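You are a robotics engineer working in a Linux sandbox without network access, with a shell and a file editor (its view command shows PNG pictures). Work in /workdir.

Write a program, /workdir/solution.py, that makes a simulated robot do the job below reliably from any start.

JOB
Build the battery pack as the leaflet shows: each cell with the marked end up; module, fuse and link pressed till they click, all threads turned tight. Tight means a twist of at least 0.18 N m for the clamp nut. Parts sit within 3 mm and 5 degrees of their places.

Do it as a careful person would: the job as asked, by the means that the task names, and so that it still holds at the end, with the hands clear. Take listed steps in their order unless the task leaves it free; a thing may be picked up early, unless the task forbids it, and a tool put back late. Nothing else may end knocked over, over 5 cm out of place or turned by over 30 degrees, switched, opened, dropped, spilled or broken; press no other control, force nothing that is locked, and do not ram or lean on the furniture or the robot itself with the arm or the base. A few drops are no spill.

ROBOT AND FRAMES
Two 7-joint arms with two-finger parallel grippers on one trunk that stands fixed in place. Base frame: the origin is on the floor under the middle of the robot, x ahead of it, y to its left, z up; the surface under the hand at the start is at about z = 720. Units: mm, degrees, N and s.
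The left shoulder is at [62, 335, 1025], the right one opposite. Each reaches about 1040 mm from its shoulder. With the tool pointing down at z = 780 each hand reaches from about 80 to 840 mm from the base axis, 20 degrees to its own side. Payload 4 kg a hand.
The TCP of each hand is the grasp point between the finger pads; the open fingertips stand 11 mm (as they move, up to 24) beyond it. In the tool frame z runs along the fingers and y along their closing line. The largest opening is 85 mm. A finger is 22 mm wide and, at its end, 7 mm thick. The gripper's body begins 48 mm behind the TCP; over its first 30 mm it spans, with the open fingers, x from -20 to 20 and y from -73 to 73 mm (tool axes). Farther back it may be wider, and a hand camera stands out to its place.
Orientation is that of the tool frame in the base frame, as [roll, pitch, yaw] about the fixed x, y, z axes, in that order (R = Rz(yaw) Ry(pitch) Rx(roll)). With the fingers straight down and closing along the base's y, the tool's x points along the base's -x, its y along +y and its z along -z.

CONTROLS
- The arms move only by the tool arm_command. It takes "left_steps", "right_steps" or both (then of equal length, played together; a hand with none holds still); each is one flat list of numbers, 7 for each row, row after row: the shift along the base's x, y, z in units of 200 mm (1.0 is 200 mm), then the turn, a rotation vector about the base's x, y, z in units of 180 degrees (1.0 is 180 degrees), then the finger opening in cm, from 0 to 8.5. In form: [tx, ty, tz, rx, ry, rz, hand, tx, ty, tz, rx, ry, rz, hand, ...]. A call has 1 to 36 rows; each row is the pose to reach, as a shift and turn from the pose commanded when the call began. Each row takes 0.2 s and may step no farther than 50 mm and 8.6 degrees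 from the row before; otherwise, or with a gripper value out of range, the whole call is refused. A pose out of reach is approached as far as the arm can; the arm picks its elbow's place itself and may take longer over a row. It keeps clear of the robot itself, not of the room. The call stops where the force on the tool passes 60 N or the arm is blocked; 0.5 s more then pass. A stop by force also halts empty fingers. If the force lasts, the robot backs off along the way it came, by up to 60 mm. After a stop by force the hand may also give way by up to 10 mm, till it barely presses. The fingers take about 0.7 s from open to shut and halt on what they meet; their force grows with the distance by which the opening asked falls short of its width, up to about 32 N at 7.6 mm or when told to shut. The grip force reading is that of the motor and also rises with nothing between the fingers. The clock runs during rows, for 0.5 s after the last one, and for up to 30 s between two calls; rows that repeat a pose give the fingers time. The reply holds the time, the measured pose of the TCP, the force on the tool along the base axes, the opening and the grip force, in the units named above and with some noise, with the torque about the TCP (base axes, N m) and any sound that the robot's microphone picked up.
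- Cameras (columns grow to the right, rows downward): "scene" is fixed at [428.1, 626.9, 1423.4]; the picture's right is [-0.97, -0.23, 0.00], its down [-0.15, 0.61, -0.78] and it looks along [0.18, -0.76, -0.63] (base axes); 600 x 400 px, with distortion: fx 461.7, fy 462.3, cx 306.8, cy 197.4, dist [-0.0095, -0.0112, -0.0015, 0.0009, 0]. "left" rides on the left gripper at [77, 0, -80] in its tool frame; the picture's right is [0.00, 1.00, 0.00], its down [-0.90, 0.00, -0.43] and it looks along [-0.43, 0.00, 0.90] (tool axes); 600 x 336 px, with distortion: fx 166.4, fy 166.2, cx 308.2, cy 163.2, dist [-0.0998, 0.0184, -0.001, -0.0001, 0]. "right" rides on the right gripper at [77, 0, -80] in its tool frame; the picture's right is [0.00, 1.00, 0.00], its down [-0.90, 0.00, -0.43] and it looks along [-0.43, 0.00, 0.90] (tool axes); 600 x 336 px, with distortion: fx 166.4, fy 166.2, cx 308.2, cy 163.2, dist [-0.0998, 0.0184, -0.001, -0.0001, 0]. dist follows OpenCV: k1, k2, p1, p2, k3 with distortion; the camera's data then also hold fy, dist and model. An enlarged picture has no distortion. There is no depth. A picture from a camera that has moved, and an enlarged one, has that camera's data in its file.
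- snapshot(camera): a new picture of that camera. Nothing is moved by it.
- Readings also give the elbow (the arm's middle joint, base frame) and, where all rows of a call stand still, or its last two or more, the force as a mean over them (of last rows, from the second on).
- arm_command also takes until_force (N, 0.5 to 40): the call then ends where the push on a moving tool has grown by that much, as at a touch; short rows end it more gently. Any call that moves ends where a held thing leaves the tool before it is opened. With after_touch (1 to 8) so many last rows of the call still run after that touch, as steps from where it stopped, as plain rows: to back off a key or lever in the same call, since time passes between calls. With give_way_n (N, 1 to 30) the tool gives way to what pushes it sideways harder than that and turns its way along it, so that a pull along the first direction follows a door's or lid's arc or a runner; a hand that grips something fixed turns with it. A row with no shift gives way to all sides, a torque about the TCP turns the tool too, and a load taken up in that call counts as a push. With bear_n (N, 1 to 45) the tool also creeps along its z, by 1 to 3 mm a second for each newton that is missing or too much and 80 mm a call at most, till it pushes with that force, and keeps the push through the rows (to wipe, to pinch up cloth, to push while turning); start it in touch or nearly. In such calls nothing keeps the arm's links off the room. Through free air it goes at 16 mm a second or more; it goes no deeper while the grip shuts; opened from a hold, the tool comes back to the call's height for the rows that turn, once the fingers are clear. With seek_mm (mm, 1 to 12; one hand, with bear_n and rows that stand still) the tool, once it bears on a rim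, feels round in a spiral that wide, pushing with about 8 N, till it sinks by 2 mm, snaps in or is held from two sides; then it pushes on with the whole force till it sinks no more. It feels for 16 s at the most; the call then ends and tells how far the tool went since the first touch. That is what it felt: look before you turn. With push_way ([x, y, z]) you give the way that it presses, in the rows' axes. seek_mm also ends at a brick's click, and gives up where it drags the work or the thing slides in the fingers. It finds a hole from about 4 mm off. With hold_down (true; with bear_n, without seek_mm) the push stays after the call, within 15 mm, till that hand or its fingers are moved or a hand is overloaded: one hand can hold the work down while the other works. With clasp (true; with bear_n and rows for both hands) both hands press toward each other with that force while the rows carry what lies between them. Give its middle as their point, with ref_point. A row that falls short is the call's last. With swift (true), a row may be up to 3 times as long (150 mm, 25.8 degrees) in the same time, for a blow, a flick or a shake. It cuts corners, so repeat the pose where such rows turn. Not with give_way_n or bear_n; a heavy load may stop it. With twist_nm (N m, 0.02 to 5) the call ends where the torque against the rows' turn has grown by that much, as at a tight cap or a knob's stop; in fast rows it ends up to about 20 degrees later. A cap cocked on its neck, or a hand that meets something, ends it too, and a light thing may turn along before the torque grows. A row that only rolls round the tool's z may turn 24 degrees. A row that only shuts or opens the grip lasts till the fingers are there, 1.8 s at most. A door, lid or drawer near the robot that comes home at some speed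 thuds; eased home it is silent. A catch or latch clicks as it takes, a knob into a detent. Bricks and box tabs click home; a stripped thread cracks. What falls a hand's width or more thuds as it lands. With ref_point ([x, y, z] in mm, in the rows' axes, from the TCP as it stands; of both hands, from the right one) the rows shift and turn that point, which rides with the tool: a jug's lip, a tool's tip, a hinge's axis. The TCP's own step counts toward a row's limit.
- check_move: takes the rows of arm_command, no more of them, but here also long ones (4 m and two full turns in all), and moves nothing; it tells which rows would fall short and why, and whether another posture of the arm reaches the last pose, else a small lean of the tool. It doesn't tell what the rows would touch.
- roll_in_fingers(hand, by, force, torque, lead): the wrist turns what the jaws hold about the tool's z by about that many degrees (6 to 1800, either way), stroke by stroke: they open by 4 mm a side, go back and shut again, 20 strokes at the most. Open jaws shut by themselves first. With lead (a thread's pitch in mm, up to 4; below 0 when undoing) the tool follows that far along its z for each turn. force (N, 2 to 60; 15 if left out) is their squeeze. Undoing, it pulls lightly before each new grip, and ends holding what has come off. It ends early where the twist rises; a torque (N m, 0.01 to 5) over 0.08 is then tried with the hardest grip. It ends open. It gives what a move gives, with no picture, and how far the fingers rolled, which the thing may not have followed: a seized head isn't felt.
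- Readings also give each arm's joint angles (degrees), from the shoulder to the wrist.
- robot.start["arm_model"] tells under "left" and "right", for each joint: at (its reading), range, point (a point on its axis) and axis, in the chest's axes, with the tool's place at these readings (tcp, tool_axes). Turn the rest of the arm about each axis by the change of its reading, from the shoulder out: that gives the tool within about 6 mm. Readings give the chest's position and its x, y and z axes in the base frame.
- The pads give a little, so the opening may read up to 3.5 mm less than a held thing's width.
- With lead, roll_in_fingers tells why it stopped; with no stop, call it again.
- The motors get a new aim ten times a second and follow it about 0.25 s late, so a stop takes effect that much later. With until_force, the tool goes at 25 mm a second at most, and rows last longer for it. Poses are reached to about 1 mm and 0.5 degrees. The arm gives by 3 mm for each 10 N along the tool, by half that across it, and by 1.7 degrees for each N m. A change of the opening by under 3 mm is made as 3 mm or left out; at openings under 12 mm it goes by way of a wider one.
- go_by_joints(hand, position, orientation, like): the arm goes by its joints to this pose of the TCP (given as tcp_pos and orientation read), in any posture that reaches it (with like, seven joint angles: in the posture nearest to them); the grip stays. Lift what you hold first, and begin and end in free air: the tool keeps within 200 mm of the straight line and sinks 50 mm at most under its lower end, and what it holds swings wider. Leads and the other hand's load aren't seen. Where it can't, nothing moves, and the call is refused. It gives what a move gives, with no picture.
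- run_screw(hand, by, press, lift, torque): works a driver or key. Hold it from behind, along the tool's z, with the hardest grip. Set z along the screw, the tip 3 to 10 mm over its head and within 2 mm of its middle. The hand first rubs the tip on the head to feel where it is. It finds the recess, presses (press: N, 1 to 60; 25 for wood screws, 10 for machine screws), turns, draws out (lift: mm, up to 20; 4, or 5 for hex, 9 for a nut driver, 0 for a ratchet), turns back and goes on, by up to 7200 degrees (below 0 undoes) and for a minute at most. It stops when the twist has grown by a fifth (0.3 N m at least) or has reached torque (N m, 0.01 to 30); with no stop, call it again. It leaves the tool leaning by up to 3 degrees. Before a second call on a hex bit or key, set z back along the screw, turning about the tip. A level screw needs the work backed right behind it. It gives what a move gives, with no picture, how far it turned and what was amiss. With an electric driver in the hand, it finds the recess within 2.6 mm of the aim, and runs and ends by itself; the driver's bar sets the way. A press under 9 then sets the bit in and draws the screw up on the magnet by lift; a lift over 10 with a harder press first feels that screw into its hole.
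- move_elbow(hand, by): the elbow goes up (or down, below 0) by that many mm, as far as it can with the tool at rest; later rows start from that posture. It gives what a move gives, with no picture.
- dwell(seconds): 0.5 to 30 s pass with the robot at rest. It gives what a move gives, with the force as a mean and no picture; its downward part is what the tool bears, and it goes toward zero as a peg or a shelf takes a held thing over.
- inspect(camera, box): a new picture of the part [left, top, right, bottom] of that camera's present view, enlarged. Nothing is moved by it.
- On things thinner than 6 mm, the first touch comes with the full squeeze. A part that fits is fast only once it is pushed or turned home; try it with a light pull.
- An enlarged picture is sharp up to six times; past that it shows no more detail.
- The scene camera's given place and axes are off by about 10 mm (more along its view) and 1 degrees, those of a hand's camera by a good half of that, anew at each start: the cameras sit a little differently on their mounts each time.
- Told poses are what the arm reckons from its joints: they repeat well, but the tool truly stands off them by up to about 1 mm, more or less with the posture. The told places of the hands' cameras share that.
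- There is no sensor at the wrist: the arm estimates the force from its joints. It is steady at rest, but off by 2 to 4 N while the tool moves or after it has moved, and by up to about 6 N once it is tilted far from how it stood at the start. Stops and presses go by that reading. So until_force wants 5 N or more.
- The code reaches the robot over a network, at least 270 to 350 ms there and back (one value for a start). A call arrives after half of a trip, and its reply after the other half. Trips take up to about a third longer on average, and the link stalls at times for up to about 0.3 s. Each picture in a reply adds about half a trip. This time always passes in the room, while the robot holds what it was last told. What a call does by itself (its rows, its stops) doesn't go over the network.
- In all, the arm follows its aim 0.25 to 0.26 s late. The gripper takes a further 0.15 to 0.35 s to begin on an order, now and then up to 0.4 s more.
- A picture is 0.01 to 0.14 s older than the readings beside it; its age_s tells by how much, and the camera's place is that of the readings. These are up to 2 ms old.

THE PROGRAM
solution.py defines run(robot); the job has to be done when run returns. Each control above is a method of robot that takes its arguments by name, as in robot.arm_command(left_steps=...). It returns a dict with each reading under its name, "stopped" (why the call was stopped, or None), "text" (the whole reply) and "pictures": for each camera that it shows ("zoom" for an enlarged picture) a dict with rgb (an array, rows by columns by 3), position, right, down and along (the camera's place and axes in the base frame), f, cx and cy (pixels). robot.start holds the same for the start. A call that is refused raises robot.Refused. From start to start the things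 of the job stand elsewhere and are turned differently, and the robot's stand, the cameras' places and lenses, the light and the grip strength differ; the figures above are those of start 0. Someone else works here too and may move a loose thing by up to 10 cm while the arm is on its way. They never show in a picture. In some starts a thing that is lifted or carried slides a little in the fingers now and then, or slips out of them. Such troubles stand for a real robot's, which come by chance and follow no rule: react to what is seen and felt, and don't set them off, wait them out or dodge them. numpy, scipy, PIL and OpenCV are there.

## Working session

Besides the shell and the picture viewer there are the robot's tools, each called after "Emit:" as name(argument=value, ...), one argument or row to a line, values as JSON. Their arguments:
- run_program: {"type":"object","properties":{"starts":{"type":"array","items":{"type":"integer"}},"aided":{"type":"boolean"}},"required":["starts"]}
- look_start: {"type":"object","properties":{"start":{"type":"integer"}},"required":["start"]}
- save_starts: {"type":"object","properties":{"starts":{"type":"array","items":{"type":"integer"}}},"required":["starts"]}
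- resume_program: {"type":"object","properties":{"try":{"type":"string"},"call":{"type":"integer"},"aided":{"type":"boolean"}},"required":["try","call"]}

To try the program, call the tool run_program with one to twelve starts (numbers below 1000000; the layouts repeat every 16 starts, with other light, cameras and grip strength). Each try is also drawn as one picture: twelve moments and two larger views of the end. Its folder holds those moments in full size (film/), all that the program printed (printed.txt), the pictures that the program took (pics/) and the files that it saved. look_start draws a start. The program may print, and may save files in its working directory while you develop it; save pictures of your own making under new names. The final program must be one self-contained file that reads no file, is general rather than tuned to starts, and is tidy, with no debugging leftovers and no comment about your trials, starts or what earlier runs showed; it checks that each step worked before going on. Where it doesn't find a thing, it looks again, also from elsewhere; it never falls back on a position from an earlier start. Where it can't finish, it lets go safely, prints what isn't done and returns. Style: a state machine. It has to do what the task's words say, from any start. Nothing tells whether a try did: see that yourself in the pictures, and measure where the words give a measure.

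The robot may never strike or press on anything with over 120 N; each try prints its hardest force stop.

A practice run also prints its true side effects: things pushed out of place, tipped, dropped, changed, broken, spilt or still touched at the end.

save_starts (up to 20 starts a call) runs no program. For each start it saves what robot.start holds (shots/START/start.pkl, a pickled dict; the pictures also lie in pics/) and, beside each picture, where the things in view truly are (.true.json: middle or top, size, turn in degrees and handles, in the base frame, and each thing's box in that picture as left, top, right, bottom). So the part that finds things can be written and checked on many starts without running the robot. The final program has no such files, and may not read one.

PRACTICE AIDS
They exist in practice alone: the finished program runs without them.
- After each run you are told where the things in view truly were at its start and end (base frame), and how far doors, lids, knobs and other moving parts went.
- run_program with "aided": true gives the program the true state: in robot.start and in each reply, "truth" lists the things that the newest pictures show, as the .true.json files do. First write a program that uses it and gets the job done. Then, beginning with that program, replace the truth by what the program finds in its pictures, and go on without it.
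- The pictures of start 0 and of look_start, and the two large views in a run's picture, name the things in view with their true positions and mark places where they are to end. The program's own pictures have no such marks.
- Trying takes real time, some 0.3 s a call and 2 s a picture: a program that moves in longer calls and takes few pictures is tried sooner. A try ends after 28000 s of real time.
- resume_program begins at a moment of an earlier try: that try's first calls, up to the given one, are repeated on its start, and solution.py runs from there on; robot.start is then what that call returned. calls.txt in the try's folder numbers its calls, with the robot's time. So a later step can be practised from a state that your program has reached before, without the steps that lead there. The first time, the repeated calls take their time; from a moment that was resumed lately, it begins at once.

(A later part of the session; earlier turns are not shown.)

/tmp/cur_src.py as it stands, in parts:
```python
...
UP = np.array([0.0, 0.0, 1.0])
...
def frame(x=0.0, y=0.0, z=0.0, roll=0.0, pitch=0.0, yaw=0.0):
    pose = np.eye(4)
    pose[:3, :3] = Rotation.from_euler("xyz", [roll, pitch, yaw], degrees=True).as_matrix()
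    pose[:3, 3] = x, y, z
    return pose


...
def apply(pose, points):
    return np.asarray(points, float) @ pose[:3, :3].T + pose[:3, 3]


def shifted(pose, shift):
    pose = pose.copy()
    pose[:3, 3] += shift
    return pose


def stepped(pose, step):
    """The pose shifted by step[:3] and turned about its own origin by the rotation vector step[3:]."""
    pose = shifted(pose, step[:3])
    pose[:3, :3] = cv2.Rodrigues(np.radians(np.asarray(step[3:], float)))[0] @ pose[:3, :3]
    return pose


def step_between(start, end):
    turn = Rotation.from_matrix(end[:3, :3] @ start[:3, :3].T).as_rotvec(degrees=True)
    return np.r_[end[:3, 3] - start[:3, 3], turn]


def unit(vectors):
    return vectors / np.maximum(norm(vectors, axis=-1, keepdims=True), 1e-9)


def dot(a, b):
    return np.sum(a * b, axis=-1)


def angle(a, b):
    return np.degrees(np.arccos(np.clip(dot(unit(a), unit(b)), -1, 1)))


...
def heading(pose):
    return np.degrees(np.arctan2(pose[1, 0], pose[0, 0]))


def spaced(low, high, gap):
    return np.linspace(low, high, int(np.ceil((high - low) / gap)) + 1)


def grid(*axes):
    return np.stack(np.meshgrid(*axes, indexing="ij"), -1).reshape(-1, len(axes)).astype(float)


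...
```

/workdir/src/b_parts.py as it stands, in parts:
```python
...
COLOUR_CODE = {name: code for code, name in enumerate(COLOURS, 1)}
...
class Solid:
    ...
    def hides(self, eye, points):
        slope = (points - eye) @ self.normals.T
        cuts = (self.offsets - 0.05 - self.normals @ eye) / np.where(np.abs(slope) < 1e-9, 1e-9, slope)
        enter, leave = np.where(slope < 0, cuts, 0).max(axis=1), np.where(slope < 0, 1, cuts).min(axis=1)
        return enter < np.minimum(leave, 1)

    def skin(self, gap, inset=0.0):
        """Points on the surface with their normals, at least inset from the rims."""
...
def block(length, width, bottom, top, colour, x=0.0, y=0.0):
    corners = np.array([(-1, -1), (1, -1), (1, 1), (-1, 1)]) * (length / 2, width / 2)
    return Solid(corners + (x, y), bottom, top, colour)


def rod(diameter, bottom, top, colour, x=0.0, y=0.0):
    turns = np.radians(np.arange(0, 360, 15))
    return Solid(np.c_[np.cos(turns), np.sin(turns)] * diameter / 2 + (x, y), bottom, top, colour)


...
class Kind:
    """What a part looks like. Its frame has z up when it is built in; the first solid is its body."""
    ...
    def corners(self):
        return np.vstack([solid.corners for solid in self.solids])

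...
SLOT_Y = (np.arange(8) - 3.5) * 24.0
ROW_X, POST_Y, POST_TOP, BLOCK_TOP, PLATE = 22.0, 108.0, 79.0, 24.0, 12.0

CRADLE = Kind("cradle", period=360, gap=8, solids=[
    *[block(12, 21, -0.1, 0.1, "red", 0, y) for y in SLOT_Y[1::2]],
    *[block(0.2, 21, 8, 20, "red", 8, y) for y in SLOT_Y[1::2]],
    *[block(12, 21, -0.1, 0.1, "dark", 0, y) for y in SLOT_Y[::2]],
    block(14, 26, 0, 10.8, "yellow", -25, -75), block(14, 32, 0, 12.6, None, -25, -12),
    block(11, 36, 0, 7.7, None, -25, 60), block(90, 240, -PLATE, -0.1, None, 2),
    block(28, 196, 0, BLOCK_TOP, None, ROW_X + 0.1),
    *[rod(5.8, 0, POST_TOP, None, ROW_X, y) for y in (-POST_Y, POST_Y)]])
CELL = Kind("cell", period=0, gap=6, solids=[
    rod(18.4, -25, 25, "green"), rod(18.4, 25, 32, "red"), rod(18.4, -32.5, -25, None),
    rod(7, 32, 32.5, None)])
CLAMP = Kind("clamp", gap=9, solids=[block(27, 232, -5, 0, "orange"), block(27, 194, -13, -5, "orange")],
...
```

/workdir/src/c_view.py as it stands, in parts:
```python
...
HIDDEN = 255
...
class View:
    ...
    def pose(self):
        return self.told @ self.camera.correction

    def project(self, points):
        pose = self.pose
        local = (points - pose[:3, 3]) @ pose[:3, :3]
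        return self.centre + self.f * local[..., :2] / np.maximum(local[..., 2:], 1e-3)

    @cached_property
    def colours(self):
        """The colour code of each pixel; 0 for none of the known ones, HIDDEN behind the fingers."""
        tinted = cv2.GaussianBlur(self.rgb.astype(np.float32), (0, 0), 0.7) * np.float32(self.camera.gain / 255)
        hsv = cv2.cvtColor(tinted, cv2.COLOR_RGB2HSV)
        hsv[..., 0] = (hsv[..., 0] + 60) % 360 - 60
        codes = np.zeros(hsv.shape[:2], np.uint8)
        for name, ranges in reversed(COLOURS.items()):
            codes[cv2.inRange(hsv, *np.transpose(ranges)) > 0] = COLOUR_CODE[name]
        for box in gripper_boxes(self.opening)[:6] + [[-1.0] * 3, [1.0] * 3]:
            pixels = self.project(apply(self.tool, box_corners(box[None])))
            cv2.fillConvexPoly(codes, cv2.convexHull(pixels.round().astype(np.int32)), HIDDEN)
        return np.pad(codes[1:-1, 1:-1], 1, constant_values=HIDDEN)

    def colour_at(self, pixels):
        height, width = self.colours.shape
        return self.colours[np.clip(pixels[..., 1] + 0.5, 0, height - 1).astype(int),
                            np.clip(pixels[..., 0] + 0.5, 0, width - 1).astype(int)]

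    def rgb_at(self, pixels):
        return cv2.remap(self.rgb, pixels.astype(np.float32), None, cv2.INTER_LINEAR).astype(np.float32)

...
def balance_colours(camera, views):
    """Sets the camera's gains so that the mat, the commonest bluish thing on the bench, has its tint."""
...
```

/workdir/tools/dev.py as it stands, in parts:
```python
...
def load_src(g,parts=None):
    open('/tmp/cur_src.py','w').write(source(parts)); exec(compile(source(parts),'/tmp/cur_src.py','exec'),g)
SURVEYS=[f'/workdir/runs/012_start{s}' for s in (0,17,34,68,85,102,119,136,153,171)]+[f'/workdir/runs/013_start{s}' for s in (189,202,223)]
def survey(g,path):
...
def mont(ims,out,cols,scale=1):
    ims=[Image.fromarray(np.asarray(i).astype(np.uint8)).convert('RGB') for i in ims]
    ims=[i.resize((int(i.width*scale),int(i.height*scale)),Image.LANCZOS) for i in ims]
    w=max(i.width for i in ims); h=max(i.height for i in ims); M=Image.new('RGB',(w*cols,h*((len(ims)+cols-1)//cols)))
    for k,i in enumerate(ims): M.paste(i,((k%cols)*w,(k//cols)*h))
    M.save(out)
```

View /workdir/v/a.png

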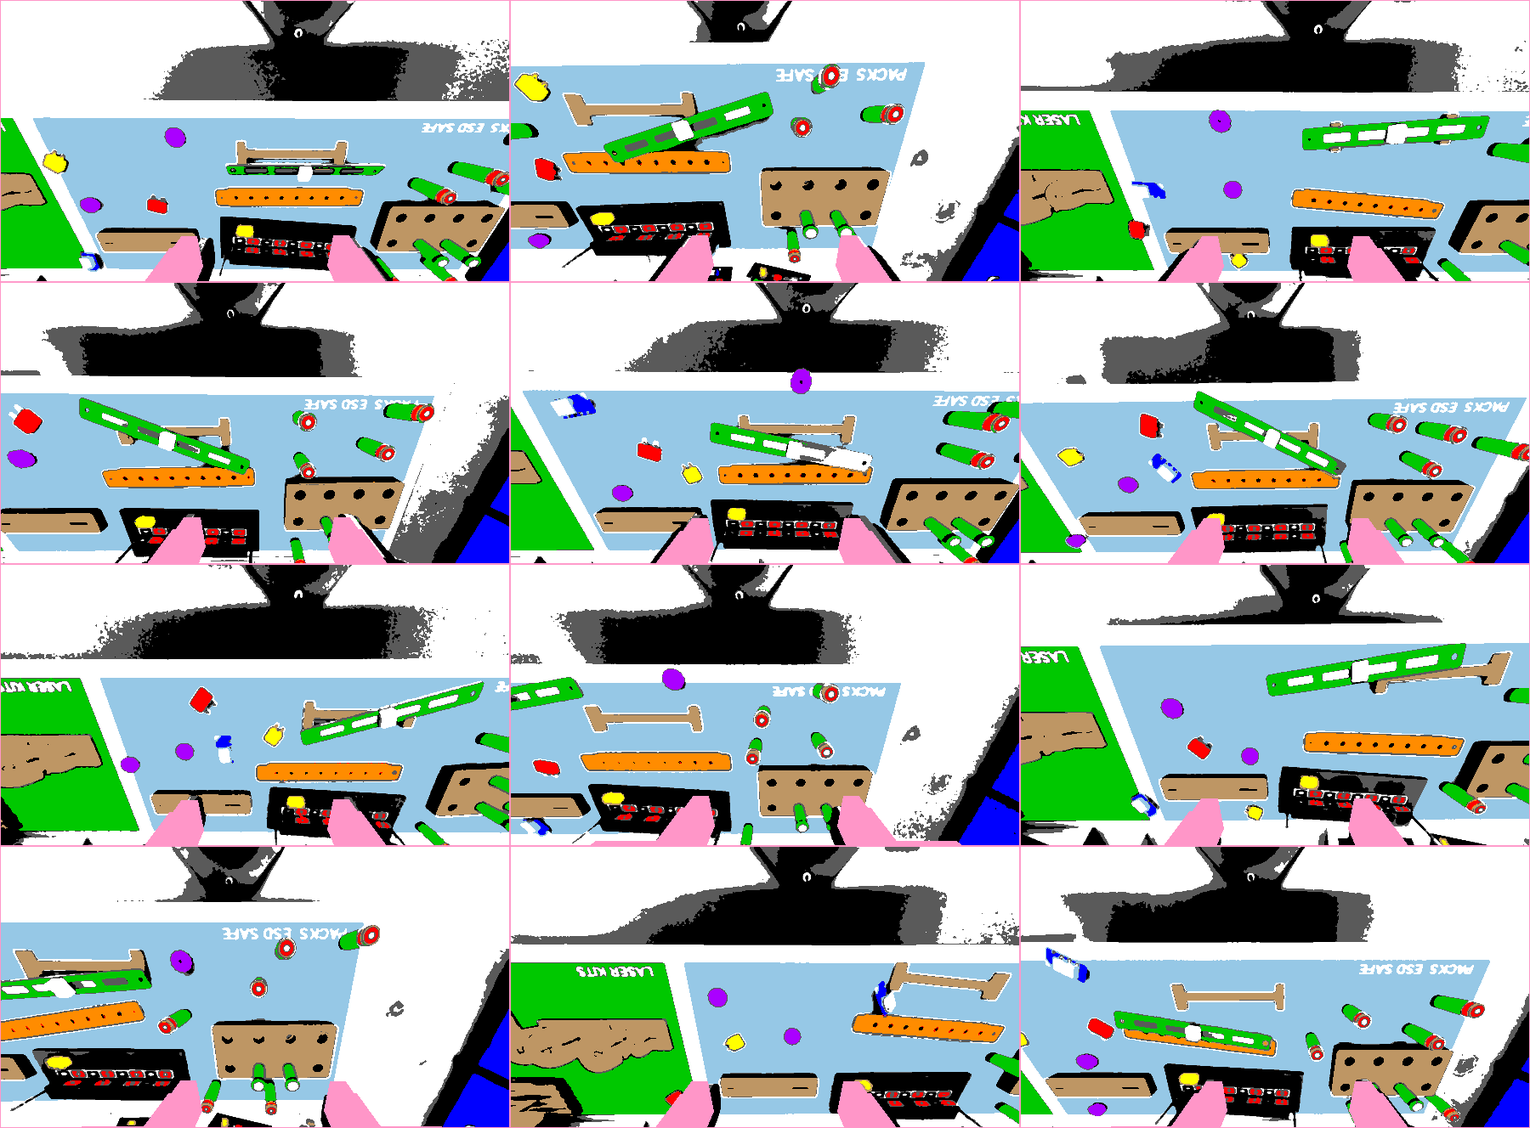

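```bash
cd /workdir; python3 - <<'E'
p='/workdir/src/b_parts.py'; s=open(p).read()
s=s.replace('''    @cached_property
    def spins(self):''','''    @cached_property
    def halo(self):
        """Points a little way off the body, where its colour must not show, and their normals."""
        points, normals = self.solids[0].skin(2 * self.gap)
        points = points + 6 * normals
        keep = np.all([solid.depth(points) < -3 for solid in self.solids if solid.colour], axis=0)
        return points[keep], normals[keep]

    @cached_property
    def spins(self):''')
s=s.replace('''    rod(7, 32, 32.5, None)])''','''    rod(7, 32, 32.5, None), rod(13, -32.6, -32.5, "pale")])''')
s=s.replace('''CELL = Kind("cell", period=0, gap=6''','''CELL = Kind("cell", period=0, gap=5''')
open(p,'w').write(s)
E
cat > src/c_vision.py <<'E'

# ---------------------------------------------------------------- finding things in pictures

def likeness(kind, views, turn, places):
    """How well the part, so turned, fits the views at each of these places: about 1 at best."""
    points, normals, codes = kind.spots
    groups = (codes[:, None] == np.unique(codes)).astype(float)
    points, normals, halo, halo_normals = (apply(turn, each) for each in (points, normals, *kind.halo))
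    credit, seen = np.zeros((2, len(places), groups.shape[1]))
    spill, around = np.zeros((2, len(places)))
    for view in views:
        shown = view.shows(places, margin=np.ptp(points, axis=0).max() / 2)
        toward = unit(view.pose[:3, 3] - places[shown])
        colours = view.colour_at(view.project(places[shown, None] + points))
        weights = np.maximum(toward @ normals.T - 0.15, 0) * (colours != HIDDEN)
        credit[shown] += (weights * ((colours == codes) - 0.5 * (colours == COLOUR_CODE["mat"]))) @ groups
        seen[shown] += weights @ groups
        colours = view.colour_at(view.project(places[shown, None] + halo))
        weights = (np.abs(toward @ halo_normals.T) < 0.5) & (colours != HIDDEN)
        spill[shown] += (weights & (colours == COLOUR_CODE[kind.colour])).sum(axis=1)
        around[shown] += weights.sum(axis=1)
    shares = np.sqrt(seen)
    return dot(shares, credit / (seen + 0.5)) / (shares.sum(axis=1) + 0.1) - 0.5 * spill / (around + 1)


def likeness_at(kind, views, pose):
    return likeness(kind, views, shifted(pose, -pose[:3, 3]), pose[None, :3, 3])[0]


def coloured_places(colour, views, places, margin):
    """Those places near which the colour shows in a fair share of the views."""
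    votes, voters = np.zeros((2, len(places)))
    offsets = grid([-margin, 0, margin], [-margin, 0, margin], [0])
    for view in views:
        shown = np.flatnonzero(view.shows(places))
        colours = view.colour_at(view.project(places[shown, None] + offsets))
        votes[shown] += (colours == COLOUR_CODE[colour]).any(axis=1)
        voters[shown] += (colours != HIDDEN).all(axis=1)
    return places[votes > 0.45 * voters]


def search(kind, views, area, rests, most=1):
    """The likeliest poses, well apart, with their likeness. A rest is a height with the turns to try there."""
    found = []
    for height, turns in rests:
        places = coloured_places(kind.colour, views, np.c_[area, np.full(len(area), height)], kind.gap)
        rough = places[::max(len(places) // 150, 1)]
        if len(places):
            scores = np.array([likeness(kind, views, turn, rough) for turn in turns])
            leads = np.argsort(-scores, axis=None)[:8 * most]
            for which in np.unique(leads // len(rough)):
                near = cKDTree(rough[leads[leads // len(rough) == which] % len(rough)]).query(places)[0] < 14
                found += [(score, shifted(turns[which], place))
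                          for score, place in zip(likeness(kind, views, turns[which], places[near]), places[near])]
    best = []
    for score, pose in sorted(found, key=lambda entry: -entry[0]):
        if len(best) < most and all(norm(pose[:2, 3] - other[:2, 3]) > 17 for _, other in best):
            best.append((score, pose))
    return best


def outline_points(kind, solid, pose, view):
    """Points on the visible outline of one solid of a part, with their outward directions in the picture."""
    pixels = view.project(apply(pose, solid.corners))
    starts = cv2.convexHull(pixels.astype(np.float32), returnPoints=False).ravel()
    ends = np.roll(starts, -1)
    sides = pixels[ends] - pixels[starts]
    lengths = np.r_[0, np.cumsum(norm(solid.corners[ends] - solid.corners[starts], axis=1))]
    along = spaced(0.4, lengths[-1] - 0.4, max(lengths[-1] / 160, 1.2))
    side = np.searchsorted(lengths, along) - 1
    share = ((along - lengths[side]) / np.diff(lengths)[side])[:, None]
    points = solid.corners[starts[side]] * (1 - share) + solid.corners[ends[side]] * share
    outward = unit(sides[side, ::-1] * [1, -1])
    outward *= np.sign(dot(outward, pixels[starts[side]] - pixels.mean(axis=0)))[:, None]
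    eye = apply(inv(pose), view.pose[:3, 3])
    hidden = [other.hides(eye, points) for other in kind.solids if other is not solid]
    keep = ~np.any(hidden + [np.zeros(len(points), bool)], axis=0)
    return apply(pose, points[keep]), outward[keep]


def find_edges(view, points, outward, colour, reach):
    """Where the colour ends, within reach of each outline point.

    Returns the points that could be seen, the normals of the planes from the camera through their
    edges, and which of them had an edge.
    """
    scale = view.f / norm(points.mean(axis=0) - view.pose[:3, 3])
    band = int(np.clip(round(scale), 2, 5))
    offsets = np.arange(-int(reach * scale) - 2 * band, int(reach * scale) + 2 * band + 1)
    centres = view.project(points)
    colours = view.colour_at(centres[:, None] + offsets[:, None] * outward[:, None])
    sums = [np.cumsum(mask, axis=1) for mask in (colours == COLOUR_CODE[colour], colours == HIDDEN)]
    inner, middle, outer = sums[0][:, :-2 * band], sums[0][:, band:-band], sums[0][:, 2 * band:]
    fall = (2 * middle - inner - outer) / band * (sums[1][:, 2 * band:] == sums[1][:, :-2 * band])
    cuts = offsets[band:-band] + 0.5
    best = np.argmax(fall - 0.3 * np.abs(cuts) / cuts[-1], axis=1)
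    edges = centres + cuts[best, None] * outward
    profile = view.rgb_at(edges[:, None] + np.linspace(-2.5, 2.5, 11)[:, None] * outward[:, None])
    contrast = profile[:, :1] - profile[:, -1:]
    inside = np.clip(dot(profile - profile[:, -1:], contrast) / (dot(contrast, contrast) + 1), 0, 1)
    edges += (inside.sum(axis=1) / 2 - 2.75)[:, None] * outward
    planes = unit(np.c_[outward, -dot(outward, edges - view.centre) / view.f] @ view.pose[:3, :3].T)
    found = fall.max(axis=1) > 0.7
    seen = found | (view.colour_at(centres) != HIDDEN)
    return points[seen], planes[seen], found[seen]


def fit_outline(kind, views, guess, play, axes=np.eye(3), reach=6.0):
    """Moves the part till its outlines lie on the edges in the views.

    play tells how far the guess may be off, along and about the given axes. Returns the pose and the
    share of the visible outline that lies on an edge.
    """
    pose, share = guess, 0.0
    prior = np.kron(np.eye(2), axes.T) / np.array(play, float)[:, None]
    for reach in np.maximum(reach * np.array([1, 1, 0.6, 0.35, 0.2]), 1.5):
        rows = []
        for view, solid in itertools.product(views, kind.solids):
            if solid.colour and solid.top - solid.bottom > 1:
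                points, outward = outline_points(kind, solid, pose, view)
                if len(points):
                    points, planes, found = find_edges(view, points, outward, solid.colour, reach)
                    levers = np.radians(np.cross(points - pose[:3, 3], planes))
                    rows.append(np.c_[planes, levers, dot(planes, view.pose[:3, 3] - points), found])
        rows = np.vstack(rows + [np.zeros((0, 8))])
        slopes, gaps = rows[rows[:, 7] > 0, :6], rows[rows[:, 7] > 0, 6]
        if len(gaps) < 8:
            return pose, 0.0
        step, moved = np.zeros(6), step_between(guess, pose)
        for width in reach * np.array([0.8, 0.4, 0.25]):
            weights = np.sqrt(160 * len(views) / max(len(gaps), 60) / (1 + ((gaps - slopes @ step) / width) ** 2))
            step = np.linalg.lstsq(np.vstack([slopes * weights[:, None], prior]),
                                   np.r_[gaps * weights, -prior @ moved], rcond=None)[0]
        pose, share = stepped(pose, step), np.sum(np.abs(gaps - slopes @ step) < 0.8) / len(rows)
    return pose, share


# ---------------------------------------------------------------- the cradle's label

LABEL_CORNERS = grid([-14, 14], [-104, 104], [0, 22])
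MARKS = [(slot % 2 == 1, pose) for slot, y in enumerate(SLOT_Y)
         for pose in (frame(0, y, 0), frame(8.1, y, 13.8, pitch=-90))]


def read_marks(view, cradle):
    """The middles of the label's plus and minus marks: in the cradle's frame and in the picture."""
    fine, room = 0.25, 16
    across, along = np.meshgrid(*[np.arange(-half - room, half + room + 1) * fine for half in (28, 46)], indexing="ij")
    u, v = np.abs(across[room:-room, room:-room]), np.abs(along[room:-room, room:-room])
    minus = (v < 4) & (u < 1) | (v > 10.7) | (u > 6.2)
    patch = np.stack([across, along, 0 * along], -1)
    found = []
    for plus, mark in MARKS:
        pose = cradle @ mark
        pixels, sight = view.project(apply(pose, patch)), view.pose[:3, 3] - pose[:3, 3]
        if angle(sight, pose[:3, 2]) > 68 or np.any(view.colour_at(pixels[room:-room:8, room:-room:8]) == HIDDEN):
            continue
        shape = (minus | plus & (v < 1) & (u < 4.3)).astype(np.float32)
        shape = cv2.GaussianBlur(shape, (0, 0), 0.8 * norm(sight) / view.f / fine)
        match = cv2.matchTemplate(view.rgb_at(pixels).min(axis=2), shape, cv2.TM_CCOEFF_NORMED)
        _, score, _, (column, row) = cv2.minMaxLoc(match)
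        if score > 0.6 and 0 < column < 2 * room and 0 < row < 2 * room:
            shift = [at - room + (low - high) / (2 * (low - 2 * top + high) - 1e-9) for at, (low, top, high) in
                     ((row, match[row - 1:row + 2, column]), (column, match[row, column - 1:column + 2]))]
            found.append(np.r_[mark[:3, 3], view.project(apply(pose, np.r_[shift, 0] * fine))])
    return np.reshape(found, (-1, 5))


def sight_label(view, near):
    """Looks for the label round this pose. Returns the cradle's rough pose and the marks, or None."""
    area = near[:2, 3] + grid(spaced(-21, 21, 3), spaced(-21, 21, 3))
    turns = [frame(yaw=heading(near) + turn) for turn in spaced(-6, 6, 2)]
    for score, pose in search(CRADLE, [view], area, [(near[2, 3], turns)]):
        marks = read_marks(view, pose)
        if score > 0.35 and len(marks) >= 4:
            pose = fit_label([(view, marks)], pose)[0]
            marks = read_marks(view, pose)
            if len(marks) >= 4 and np.ptp(marks[:, 1]) > 70:
                return pose, marks
    return None


def fit_label(sightings, guess, camera=None):
    """The cradle's pose from marks in views, and how far they miss; with a camera, that is calibrated too."""
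    def misses(x):
        if camera:
            camera.correction = stepped(np.eye(4), x[4:])
        pose = frame(*x[:3], yaw=x[3])
        return np.concatenate([(view.project(apply(pose, marks[:, :3])) - marks[:, 3:]).ravel()
                               * norm(view.pose[:3, 3] - x[:3]) / view.f for view, marks in sightings])

    def residuals(x):
        return np.r_[misses(x) / 0.5, (x[2] - guess[2, 3]) / 1.0, x[4:] / np.repeat([8.0, 0.8], 3)[:len(x) - 4]]

    start = np.r_[guess[:3, 3], heading(guess), np.zeros(6 if camera else 0)]
    x = least_squares(residuals, start, loss="soft_l1").x
    return frame(*x[:3], yaw=x[3]), np.median(np.abs(misses(x)))

E
python3 - <<'E'
p='/workdir/src/c_view.py'; s=open(p).read()
s=s.replace('''    @cached_property
    def colours(self):''','''    def shows(self, points, margin=0.0):
        """Which points lie in the picture, or no more than margin outside it."""
        half = np.array(self.rgb.shape[1::-1]) / 2
        depth = (points - self.pose[:3, 3]) @ self.pose[:3, 2]
        outside = (np.abs(self.project(points) - half) - half).max(axis=1)
        return (depth > 30) & (outside * depth < margin * self.f)

    @cached_property
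    def colours(self):''')
open(p,'w').write(s)
E
cat > tools/t_cal.py <<'E'
import sys,time; sys.path.insert(0,'/workdir/tools')
from dev import *
load_src(globals())
np.set_printoptions(precision=2)
out={}
for p in SURVEYS:
    H,V,T=survey(globals(),p); W=[v for v in V if v.kind=='wide']
    c=[t for t in T if t['name']=='pack cradle'][0]; tr=frame(*c['centre'][:2],732,yaw=c['yaw']+90)@frame(-2)
    print(p[-8:],tr[:2,3],heading(tr))
    for n,h in H.items():
        t=time.time()
        w=[v for v in W if v.hand==n][:2]; balance_colours(h.camera,w)
        sc,rough=search(CRADLE,w[1:],grid(spaced(560,800,4),spaced(-300,300,4)),[(732,[frame(yaw=y) for y in spaced(-45,45,5)])])[0]
        S=[(v,sight_label(v,rough)) for v in V if v.hand==n and v.kind=='label']
        cr,miss=fit_label([(v,s[1]) for v,s in S if s],rough,h.camera)
        S2=[(v,read_marks(v,cr)) for v,s in S]
        cr,miss=fit_label(S2,shifted(cr,UP*(732-cr[2,3])),h.camera)
        each=np.array([step_between(cr,fit_label([s],cr)[0])[[0,1,2,5]] for s in S2 if len(s[1])>3])
        print('  ',n[0],'%.2f'%sc,(rough-tr)[:2,3],[len(s[1]) if s else 0 for v,s in S],[len(s[1]) for s in S2],'cr',(cr-tr)[:3,3],'%.2f miss %.2f'%(heading(cr),miss),step_between(np.eye(4),h.camera.correction),np.abs(each).max(0),'%.1fs'%(time.time()-t))
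        out[p,n]=(h.camera.correction,h.camera.gain,cr)
pickle.dump(out,open('/workdir/tools/cal.pkl','wb'))
E
python3 tools/t_cal.py
```

```text
2_start0 [725.01 -99.83] -5.0
   l 0.62 [-1.01 -0.17] [16, 16, 14, 8, 12] [16, 16, 14, 8, 12] cr [0.64 1.17 0.1 ] -4.60 miss 0.12 [ 6.1  -0.58 -3.82 -0.08  0.07 -0.33] [0.36 0.15 0.35 0.02] 0.5s
   r 0.64 [2.99 7.83] [16, 16, 0, 8, 11] [16, 16, 8, 8, 11] cr [ 0.33  1.18 -0.65] -4.67 miss 0.06 [-8.24 -0.09 -7.43 -0.07  0.11 -0.22] [0.05 0.12 0.13 0.03] 0.4s
_start17 [695.   -71.07] 2.0
   l 0.64 [-3.   -0.93] [16, 16, 8, 8, 16] [16, 16, 8, 8, 15] cr [-0.97  0.42  1.62] 2.53 miss 0.05 [ 1.72  1.56  3.06 -0.73 -0.26 -0.27] [0.15 0.1  0.25 0.06] 0.5s
   r 0.64 [ 9.   -4.93] [16, 16, 0, 8, 8] [16, 16, 8, 8, 8] cr [-0.25 -0.1  -0.13] 2.06 miss 0.09 [ 3.73 -3.42 -1.87  0.51 -0.06  0.33] [0.19 0.15 0.08 0.07] 0.4s
_start34 [738.   0.] 0.0Traceback (most recent call last):
  File "/workdir/tools/t_cal.py", line 15, in <module>
    cr,miss=fit_label([(v,s[1]) for v,s in S if s],rough,h.camera)
            ~~~~~~~~~^^^^^^^^^^^^^^^^^^^^^^^^^^^^^^^^^^^^^^^^^^^^^
  File "/tmp/cur_src.py", line 572, in fit_label
    x = least_squares(residuals, start, loss="soft_l1").x
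        ~~~~~~~~~~~~~^^^^^^^^^^^^^^^^^^^^^^^^^^^^^^^^^^
    return func(*args, **kwargs)
    vector_fun = VectorFunction(
        fun_wrapped,
    ...<6 lines>...
        workers=workers
    )
    self._update_fun()
    ~~~~~~~~~~~~~~~~^^
    self.f = self.fun_wrapped(xp_copy(self.x))
             ~~~~~~~~~~~~~~~~^^^^^^^^^^^^^^^^^
    return np.atleast_1d(self.fun(x))
                         ~~~~~~~~^^^
    return self.f(x, *self.args, **self.kwargs)
           ~~~~~~^^^^^^^^^^^^^^^^^^^^^^^^^^^^^^
  File "/tmp/cur_src.py", line 569, in residuals
    return np.r_[misses(x) / 0.5, (x[2] - guess[2, 3]) / 1.0, x[4:] / np.repeat([8.0, 0.8], 3)[:len(x) - 4]]
                 ~~~~~~^^^
  File "/tmp/cur_src.py", line 565, in misses
    return np.concatenate([(view.project(apply(pose, marks[:, :3])) - marks[:, 3:]).ravel()
           ~~~~~~~~~~~~~~^^^^^^^^^^^^^^^^^^^^^^^^^^^^^^^^^^^^^^^^^^^^^^^^^^^^^^^^^^^^^^^^^^
                           * norm(view.pose[:3, 3] - x[:3]) / view.f for view, marks in sightings])
                           ^^^^^^^^^^^^^^^^^^^^^^^^^^^^^^^^^^^^^^^^^^^^^^^^^^^^^^^^^^^^^^^^^^^^^^^^
ValueError: need at least one array to concatenate
```

```bash
cd /workdir; python3 - <<'E'
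p='/workdir/src/b_parts.py'; s=open(p).read()
s=s.replace('''block(90, 240, -PLATE, -0.1, None, 2),''','''block(90, 240, -PLATE, -0.1, "dark", 2),''')
s=s.replace('''    *[block(12, 21, -0.1, 0.1, "dark", 0, y) for y in SLOT_Y[::2]],\n''','')
s=s.replace('CRADLE = Kind("cradle", period=360, gap=8','CRADLE = Kind("cradle", period=360, gap=10')
open(p,'w').write(s)
p='/workdir/src/c_vision.py'; s=open(p).read()
s=s.replace("[:8 * most]","[:15 + 6 * most]")
open(p,'w').write(s)
E
python3 tools/t_cal.py
```

```text
2_start0 [725.01 -99.83] -5.0
   l 0.66 [ 2.99 -8.17] [16, 16, 14, 0, 12] [16, 16, 14, 8, 12] cr [0.64 1.17 0.1 ] -4.60 miss 0.12 [ 6.1  -0.59 -3.83 -0.08  0.07 -0.33] [0.36 0.15 0.35 0.02] 0.7s
   r 0.64 [-1.01 11.83] [16, 16, 0, 0, 11] [16, 16, 8, 8, 11] cr [ 0.33  1.18 -0.65] -4.67 miss 0.06 [-8.24 -0.09 -7.43 -0.07  0.1  -0.22] [0.05 0.13 0.13 0.03] 0.7s
_start17 [695.   -71.07] 2.0
   l 0.65 [-3.   -4.93] [16, 0, 8, 8, 16] [16, 16, 8, 8, 15] cr [-0.97  0.42  1.62] 2.53 miss 0.05 [ 1.72  1.56  3.06 -0.72 -0.26 -0.27] [0.15 0.1  0.25 0.06] 0.8s
   r 0.61 [ 9.   -4.93] [16, 16, 0, 0, 8] [16, 16, 8, 8, 8] cr [-0.25 -0.1  -0.13] 2.06 miss 0.09 [ 3.73 -3.42 -1.87  0.51 -0.06  0.33] [0.19 0.15 0.08 0.07] 0.7s
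_start34 [738.   0.] 0.0
   l 0.50 [-2. 20.] [0, 0, 8, 8, 15] [16, 16, 8, 8, 15] cr [-1.19  0.7   1.63] 0.08 miss 0.06 [-1.8   5.66 -2.43  0.22 -0.22  0.27] [0.16 0.12 0.13 0.02] 0.7s
   r 0.59 [10. -4.] [16, 16, 8, 8, 16] [16, 16, 8, 8, 16] cr [-0.56  0.44 -0.26] -0.09 miss 0.05 [-1.19  2.76  8.5   0.1  -0.11 -0.09] [0.08 0.1  0.15 0.02] 0.7s
_start68 [743.    -0.97] -1.0
   l 0.51 [5.   8.97] [16, 16, 8, 8, 15] [16, 16, 8, 8, 15] cr [-1.62 -1.3   0.76] -0.96 miss 0.10 [-3.88  5.78 -1.51  0.34  0.63 -0.06] [0.46 0.21 0.14 0.05] 0.7s
   r 0.65 [ 13.   -15.03] [16, 16, 8, 8, 8] [16, 16, 8, 8, 8] cr [-0.73 -1.07 -0.24] -1.00 miss 0.06 [ 6.98 -2.85  2.74 -0.08  0.09 -0.47] [0.15 0.12 0.1  0.05] 0.6s
_start85 [ 728.   -119.97] -1.0
   l 0.71 [  4.   -12.03] [16, 16, 16, 8, 16] [16, 16, 16, 8, 16] cr [-1.21  0.15  1.29] -1.42 miss 0.09 [0.92 3.53 6.46 0.19 0.13 0.08] [0.18 0.16 0.28 0.09] 0.8s
   r 0.67 [-8.    3.97] [0, 0, 8, 8, 16] [16, 16, 8, 8, 16] cr [-0.36 -0.22 -0.32] -1.73 miss 0.14 [-2.77  3.06  3.79 -0.83  0.25  0.24] [0.45 0.21 0.46 0.07] 0.6s
start102 [729.    84.97] 1.0
   l 0.60 [-1.    3.03] [16, 0, 0, 0, 8] [16, 16, 8, 8, 8] cr [-2.15  0.02  0.65] 1.18 miss 0.08 [ 2.67 -1.52 -6.17 -0.13 -0.33  0.13] [0.12 0.23 0.28 0.04] 0.6s
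   r 0.55 [15.   -0.97] [16, 0, 8, 0, 8] [16, 16, 8, 8, 8] cr [-0.5   0.53 -0.87] 0.71 miss 0.08 [ 1.67 -6.56 -7.72 -0.23 -0.14 -0.3 ] [0.12 0.18 0.14 0.09] 0.6s
start119 [742.    -8.86] -4.0Traceback (most recent call last):
  File "/workdir/tools/t_cal.py", line 15, in <module>
    cr,miss=fit_label([(v,s[1]) for v,s in S if s],rough,h.camera)
            ~~~~~~~~~^^^^^^^^^^^^^^^^^^^^^^^^^^^^^^^^^^^^^^^^^^^^^
  File "/tmp/cur_src.py", line 571, in fit_label
    x = least_squares(residuals, start, loss="soft_l1").x
        ~~~~~~~~~~~~~^^^^^^^^^^^^^^^^^^^^^^^^^^^^^^^^^^
    return func(*args, **kwargs)
    vector_fun = VectorFunction(
        fun_wrapped,
    ...<6 lines>...
        workers=workers
    )
    self._update_fun()
    ~~~~~~~~~~~~~~~~^^
    self.f = self.fun_wrapped(xp_copy(self.x))
             ~~~~~~~~~~~~~~~~^^^^^^^^^^^^^^^^^
    return np.atleast_1d(self.fun(x))
                         ~~~~~~~~^^^
    return self.f(x, *self.args, **self.kwargs)
           ~~~~~~^^^^^^^^^^^^^^^^^^^^^^^^^^^^^^
  File "/tmp/cur_src.py", line 568, in residuals
    return np.r_[misses(x) / 0.5, (x[2] - guess[2, 3]) / 1.0, x[4:] / np.repeat([8.0, 0.8], 3)[:len(x) - 4]]
                 ~~~~~~^^^
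  File "/tmp/cur_src.py", line 564, in misses
    return np.concatenate([(view.project(apply(pose, marks[:, :3])) - marks[:, 3:]).ravel()
           ~~~~~~~~~~~~~~^^^^^^^^^^^^^^^^^^^^^^^^^^^^^^^^^^^^^^^^^^^^^^^^^^^^^^^^^^^^^^^^^^
                           * norm(view.pose[:3, 3] - x[:3]) / view.f for view, marks in sightings])
                           ^^^^^^^^^^^^^^^^^^^^^^^^^^^^^^^^^^^^^^^^^^^^^^^^^^^^^^^^^^^^^^^^^^^^^^^^
ValueError: need at least one array to concatenate
```

```bash
cd /workdir; cat >> tools/dev.py <<'E'
PAL=np.load('/workdir/tools/pal.npy')
def draw(g,v,items,base=None,scale=1):
    import cv2
    im=np.ascontiguousarray((v.rgb if base is None else base).copy())
    if scale!=1: im=cv2.resize(im,None,fx=scale,fy=scale,interpolation=cv2.INTER_CUBIC)
    for kind,pose,col in items:
        for s in kind.solids:
            px=(v.project(g['apply'](pose,s.corners))+.5)*scale-.5
            if np.abs(px).max()<1e4: cv2.polylines(im,[cv2.convexHull((px*16).astype(np.int32))],True,col,1,cv2.LINE_AA,4)
    return im
E
python3 - <<'E'
import sys,time; sys.path.insert(0,'/workdir/tools')
from dev import *
load_src(globals())
ims=[]
for p,n in ((SURVEYS[6],'left'),(SURVEYS[5],'left')):
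    H,V,T=survey(globals(),p); W=[v for v in V if v.kind=='wide']; h=H[n]
    w=[v for v in W if v.hand==n][:2]; balance_colours(h.camera,w)
    sc,rough=search(CRADLE,w[1:],grid(spaced(560,800,4),spaced(-300,300,4)),[(732,[frame(yaw=y) for y in spaced(-45,45,5)])])[0]
    print(sc,rough[:3,3],heading(rough))
    ims.append(draw(globals(),w[1],[(CRADLE,rough,(0,255,255))]))
    for v in [v for v in V if v.hand==n and v.kind=='label'][1:3]:
        area = rough[:2, 3] + grid(spaced(-21, 21, 3), spaced(-21, 21, 3))
        sc,pose=search(CRADLE,[v],area,[(732,[frame(yaw=heading(rough)+t) for t in spaced(-6,6,2)])])[0]; print(sc,pose[:3,3],heading(pose))
        ims.append(draw(globals(),v,[(CRADLE,pose,(0,255,255))]))
mont(ims,'v/a.png',3,0.85)
E
```

```text
0.39088541912804525 [780.  40. 732.] -40.0
0.4144835011282764 [783.  28. 732.] -34.00000000000001
0.3468241642691347 [768.  31. 732.] -40.0
0.6015665978999111 [728.  88. 732.] 0.0
0.6615840476526428 [731.  82. 732.] 2.0
0.5599132602278707 [728.  91. 732.] 2.0
```

View /workdir/v/a.png

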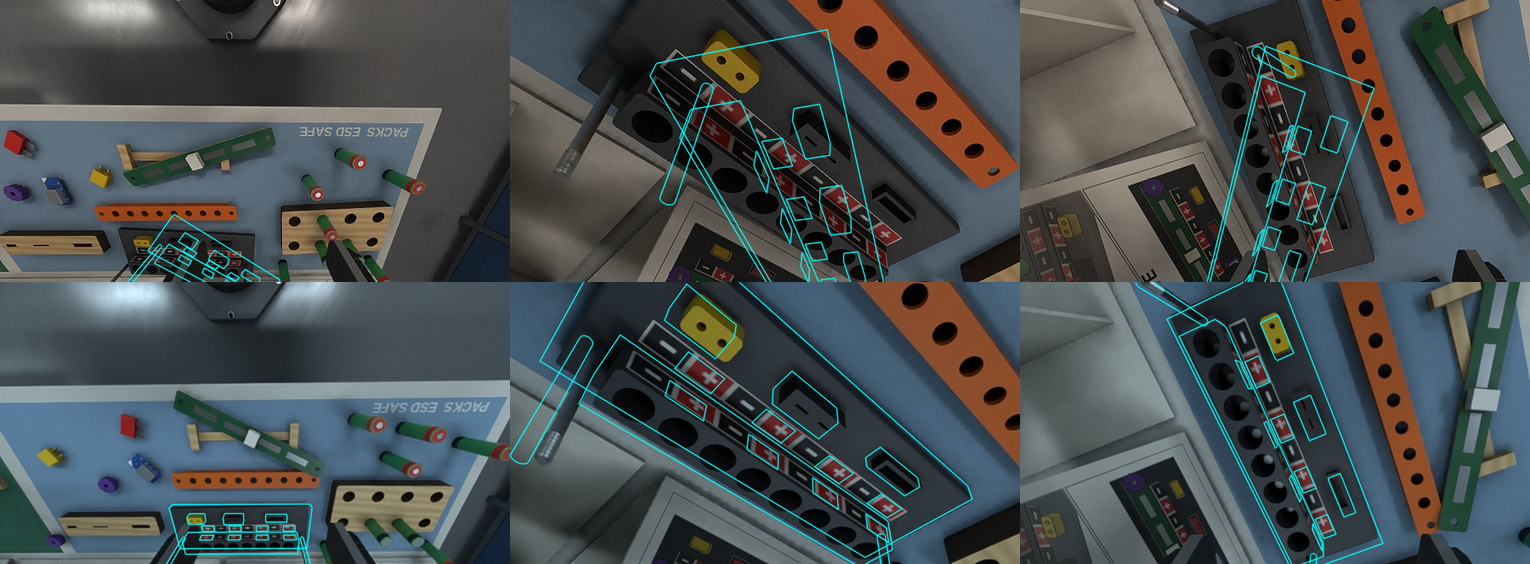

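```bash
cd /workdir; python3 - <<'E'
p='/workdir/src/c_vision.py'; s=open(p).read()
s=s.replace("fine, room = 0.25, 16","fine, room = 0.25, 26")
open(p,'w').write(s)
p='/workdir/src/b_parts.py'; s=open(p).read()
s=s.replace('CRADLE = Kind("cradle", period=360, gap=10','CRADLE = Kind("cradle", period=360, gap=7')
open(p,'w').write(s)
p='/workdir/tools/t_cal.py'; s=open(p).read()
s=s.replace("search(CRADLE,w[1:],","search(CRADLE,[v for v in W if v.hand==n][2:3],")
open(p,'w').write(s)
E
python3 tools/t_cal.py | cut -c1-200 | sed 's/  */ /g'
```

```text
2_start0 [725.01 -99.83] -5.0
 l 0.69 [ 2.99 -8.17] [16, 16, 14, 8, 12] [16, 16, 14, 8, 12] cr [0.64 1.17 0.1 ] -4.60 miss 0.12 [ 6.1 -0.58 -3.82 -0.08 0.07 -0.33] [0.36 0.15 0.35 0.02] 1.1s
 r 0.64 [2.99 7.83] [16, 16, 8, 8, 11] [16, 16, 8, 8, 11] cr [ 0.33 1.18 -0.65] -4.67 miss 0.06 [-8.23 -0.09 -7.43 -0.07 0.11 -0.22] [0.05 0.12 0.12 0.03] 1.0s
_start17 [695. -71.07] 2.0
 l 0.69 [-3. -0.93] [16, 16, 8, 8, 16] [16, 16, 8, 8, 15] cr [-0.97 0.42 1.62] 2.53 miss 0.05 [ 1.72 1.56 3.06 -0.72 -0.26 -0.27] [0.15 0.1 0.25 0.06] 1.1s
 r 0.66 [ 9. -4.93] [16, 16, 8, 8, 8] [16, 16, 8, 8, 8] cr [-0.25 -0.1 -0.13] 2.06 miss 0.09 [ 3.73 -3.42 -1.87 0.51 -0.06 0.33] [0.19 0.15 0.08 0.07] 1.1s
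_start34 [738. 0.] 0.0
 l 0.67 [-6. 4.] [16, 16, 8, 8, 15] [16, 16, 8, 8, 15] cr [-1.19 0.7 1.63] 0.09 miss 0.05 [-1.81 5.65 -2.43 0.22 -0.22 0.27] [0.16 0.12 0.13 0.02] 1.1s
 r 0.79 [-6. 0.] [16, 16, 8, 8, 16] [16, 16, 8, 8, 16] cr [-0.56 0.44 -0.26] -0.09 miss 0.05 [-1.19 2.76 8.5 0.1 -0.11 -0.09] [0.08 0.1 0.15 0.02] 1.0s
_start68 [743. -0.97] -1.0
 l 0.65 [-7. 0.97] [16, 16, 8, 8, 15] [16, 16, 8, 8, 15] cr [-1.62 -1.3 0.76] -0.96 miss 0.10 [-3.88 5.78 -1.51 0.34 0.63 -0.06] [0.46 0.21 0.14 0.05] 1.0s
 r 0.71 [ 1. -7.03] [16, 16, 8, 8, 8] [16, 16, 8, 8, 8] cr [-0.73 -1.07 -0.24] -1.00 miss 0.06 [ 6.98 -2.85 2.74 -0.08 0.09 -0.47] [0.15 0.12 0.1 0.05] 1.0s
_start85 [ 728. -119.97] -1.0
 l 0.75 [-4. -4.03] [16, 16, 16, 8, 16] [16, 16, 16, 8, 16] cr [-1.21 0.15 1.29] -1.42 miss 0.09 [0.92 3.53 6.46 0.19 0.13 0.08] [0.18 0.16 0.28 0.09] 1.0s
 r 0.70 [-8. -0.03] [16, 16, 8, 8, 16] [16, 16, 8, 8, 16] cr [-0.36 -0.22 -0.33] -1.72 miss 0.15 [-2.78 3.07 3.79 -0.83 0.25 0.24] [0.45 0.21 0.46 0.07] 1.0s
start102 [729. 84.97] 1.0
 l 0.56 [ 3. -0.97] [16, 16, 8, 8, 8] [16, 16, 8, 8, 8] cr [-2.15 0.02 0.65] 1.18 miss 0.08 [ 2.67 -1.52 -6.17 -0.13 -0.33 0.13] [0.12 0.23 0.28 0.04] 1.0s
 r 0.67 [7. 3.03] [16, 16, 8, 8, 8] [16, 16, 8, 8, 8] cr [-0.5 0.53 -0.87] 0.71 miss 0.08 [ 1.67 -6.55 -7.72 -0.23 -0.14 -0.3 ] [0.12 0.18 0.14 0.09] 1.0s
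start119 [742. -8.86] -4.0
 l 0.69 [6. 0.86] [16, 16, 8, 8, 8] [16, 16, 8, 8, 8] cr [-0.97 0.55 1.33] -3.68 miss 0.04 [ -3.78 -2.5 -13.57 0.18 0.99 -0.12] [0.13 0.1 0.17 0.06] 1.1s
 r 0.55 [-2. 4.86] [16, 16, 8, 8, 15] [16, 16, 8, 8, 11] cr [-1. 1.19 -0.02] -4.41 miss 0.24 [-0.79 1.32 -4.45 -0.65 -0.7 0.46] [0.97 0.42 0.5 0.28] 1.1s
start136 [729. -65.86] -4.0
 l 0.71 [ 7. -6.14] [16, 16, 8, 8, 8] [16, 16, 8, 8, 8] cr [ 1.3 -0.48 0.98] -4.13 miss 0.05 [ 6.88 -2.05 -5.16 -0.13 -0. 0. ] [0.08 0.13 0.24 0.09] 1.0s
 r 0.67 [ 7. -2.14] [16, 16, 8, 8, 8] [16, 16, 8, 8, 8] cr [ 0.2 0.9 -0.06] -3.44 miss 0.12 [ 1.5 -3.77 -1.02 0.11 0.49 -0.27] [0.4 0.17 0.44 0.1 ] 0.9s
start153 [688.01 -19.83] -5.0
 l 0.63 [-0.01 -0.17] [16, 15, 8, 8, 13] [16, 15, 8, 8, 13] cr [1.43 0.84 0.7 ] -5.02 miss 0.11 [-2.25 -1.45 11.35 0. 0.1 0.15] [0.34 0.14 0.2 0.12] 1.0s
 r 0.65 [11.99 -0.17] [16, 15, 8, 8, 8] [16, 15, 8, 8, 8] cr [-0.08 0.62 0.2 ] -5.35 miss 0.07 [ 1.29 -10.57 -4.62 0.05 -0.24 0.42] [0.15 0.21 0.16 0.07] 0.9s
start171 [ 683. -114.97] -1.0
 l 0.49 [ 5. -5.03] [16, 16, 8, 8, 8] [16, 16, 8, 8, 8] cr [-0.76 1.83 0.83] -0.50 miss 0.03 [ 6.65 -4.33 -1.99 0.43 0.05 0. ] [0.14 0.12 0.22 0.05] 1.0s
 r 0.45 [ 5. -9.03] [16, 16, 8, 8, 8] [16, 16, 8, 8, 8] cr [-0.28 0.98 -0.66] -0.42 miss 0.08 [ 9.42 -3.29 -6.36 -0.14 -0.03 -0.97] [0.25 0.18 0.19 0.03] 0.9s
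start189 [740. 93.] 0.0
 l 0.66 [ 4. -1.] [16, 16, 8, 8, 13] [16, 16, 8, 8, 11] cr [ 2.35 -0.09 0.49] 0.16 miss 0.06 [-0.05 0.4 -3.86 -0.29 0.31 -0.02] [0.11 0.14 0.21 0.02] 1.1s
 r 0.63 [0. 3.] [16, 16, 16, 8, 11] [16, 16, 16, 8, 11] cr [-0.27 0.25 0.27] 0.08 miss 0.09 [-5.73 1.39 -7.23 -0.06 0.33 0.19] [0.2 0.23 0.23 0.12] 1.0s
start202 [731. 40.14] -4.0
 l 0.70 [-3. -0.14] [16, 16, 8, 8, 15] [16, 16, 8, 8, 15] cr [-0.6 -2.06 1.25] -3.63 miss 0.09 [-1.49 4.47 -2.96 0.12 0.26 -0.31] [0.31 0.12 0.23 0.03] 1.0s
 r 0.55 [-7. -4.14] [16, 16, 8, 8, 15] [16, 16, 8, 8, 15] cr [-1.3 -1.35 -0.7 ] -4.53 miss 0.08 [ 2.79 4.8 5.41 -0.2 -0.33 -0. ] [0.19 0.22 0.31 0.07] 1.0s
start223 [742. -9.] 0.0
 l 0.75 [6. 5.] [16, 16, 8, 8, 8] [16, 16, 8, 8, 8] cr [-0.99 0.9 1.28] 0.09 miss 0.10 [-3.81 -6.79 0.34 -0.38 0. -0.2 ] [0.27 0.16 0.29 0.14] 1.0s
 r 0.62 [6. 1.] [16, 16, 8, 8, 8] [16, 16, 8, 8, 8] cr [-0.88 0.13 -0.55] -0.22 miss 0.04 [ 0.2 -2.65 -2.39 0.36 0.42 -0.14] [0.23 0.11 0.11 0.03] 0.9s
```

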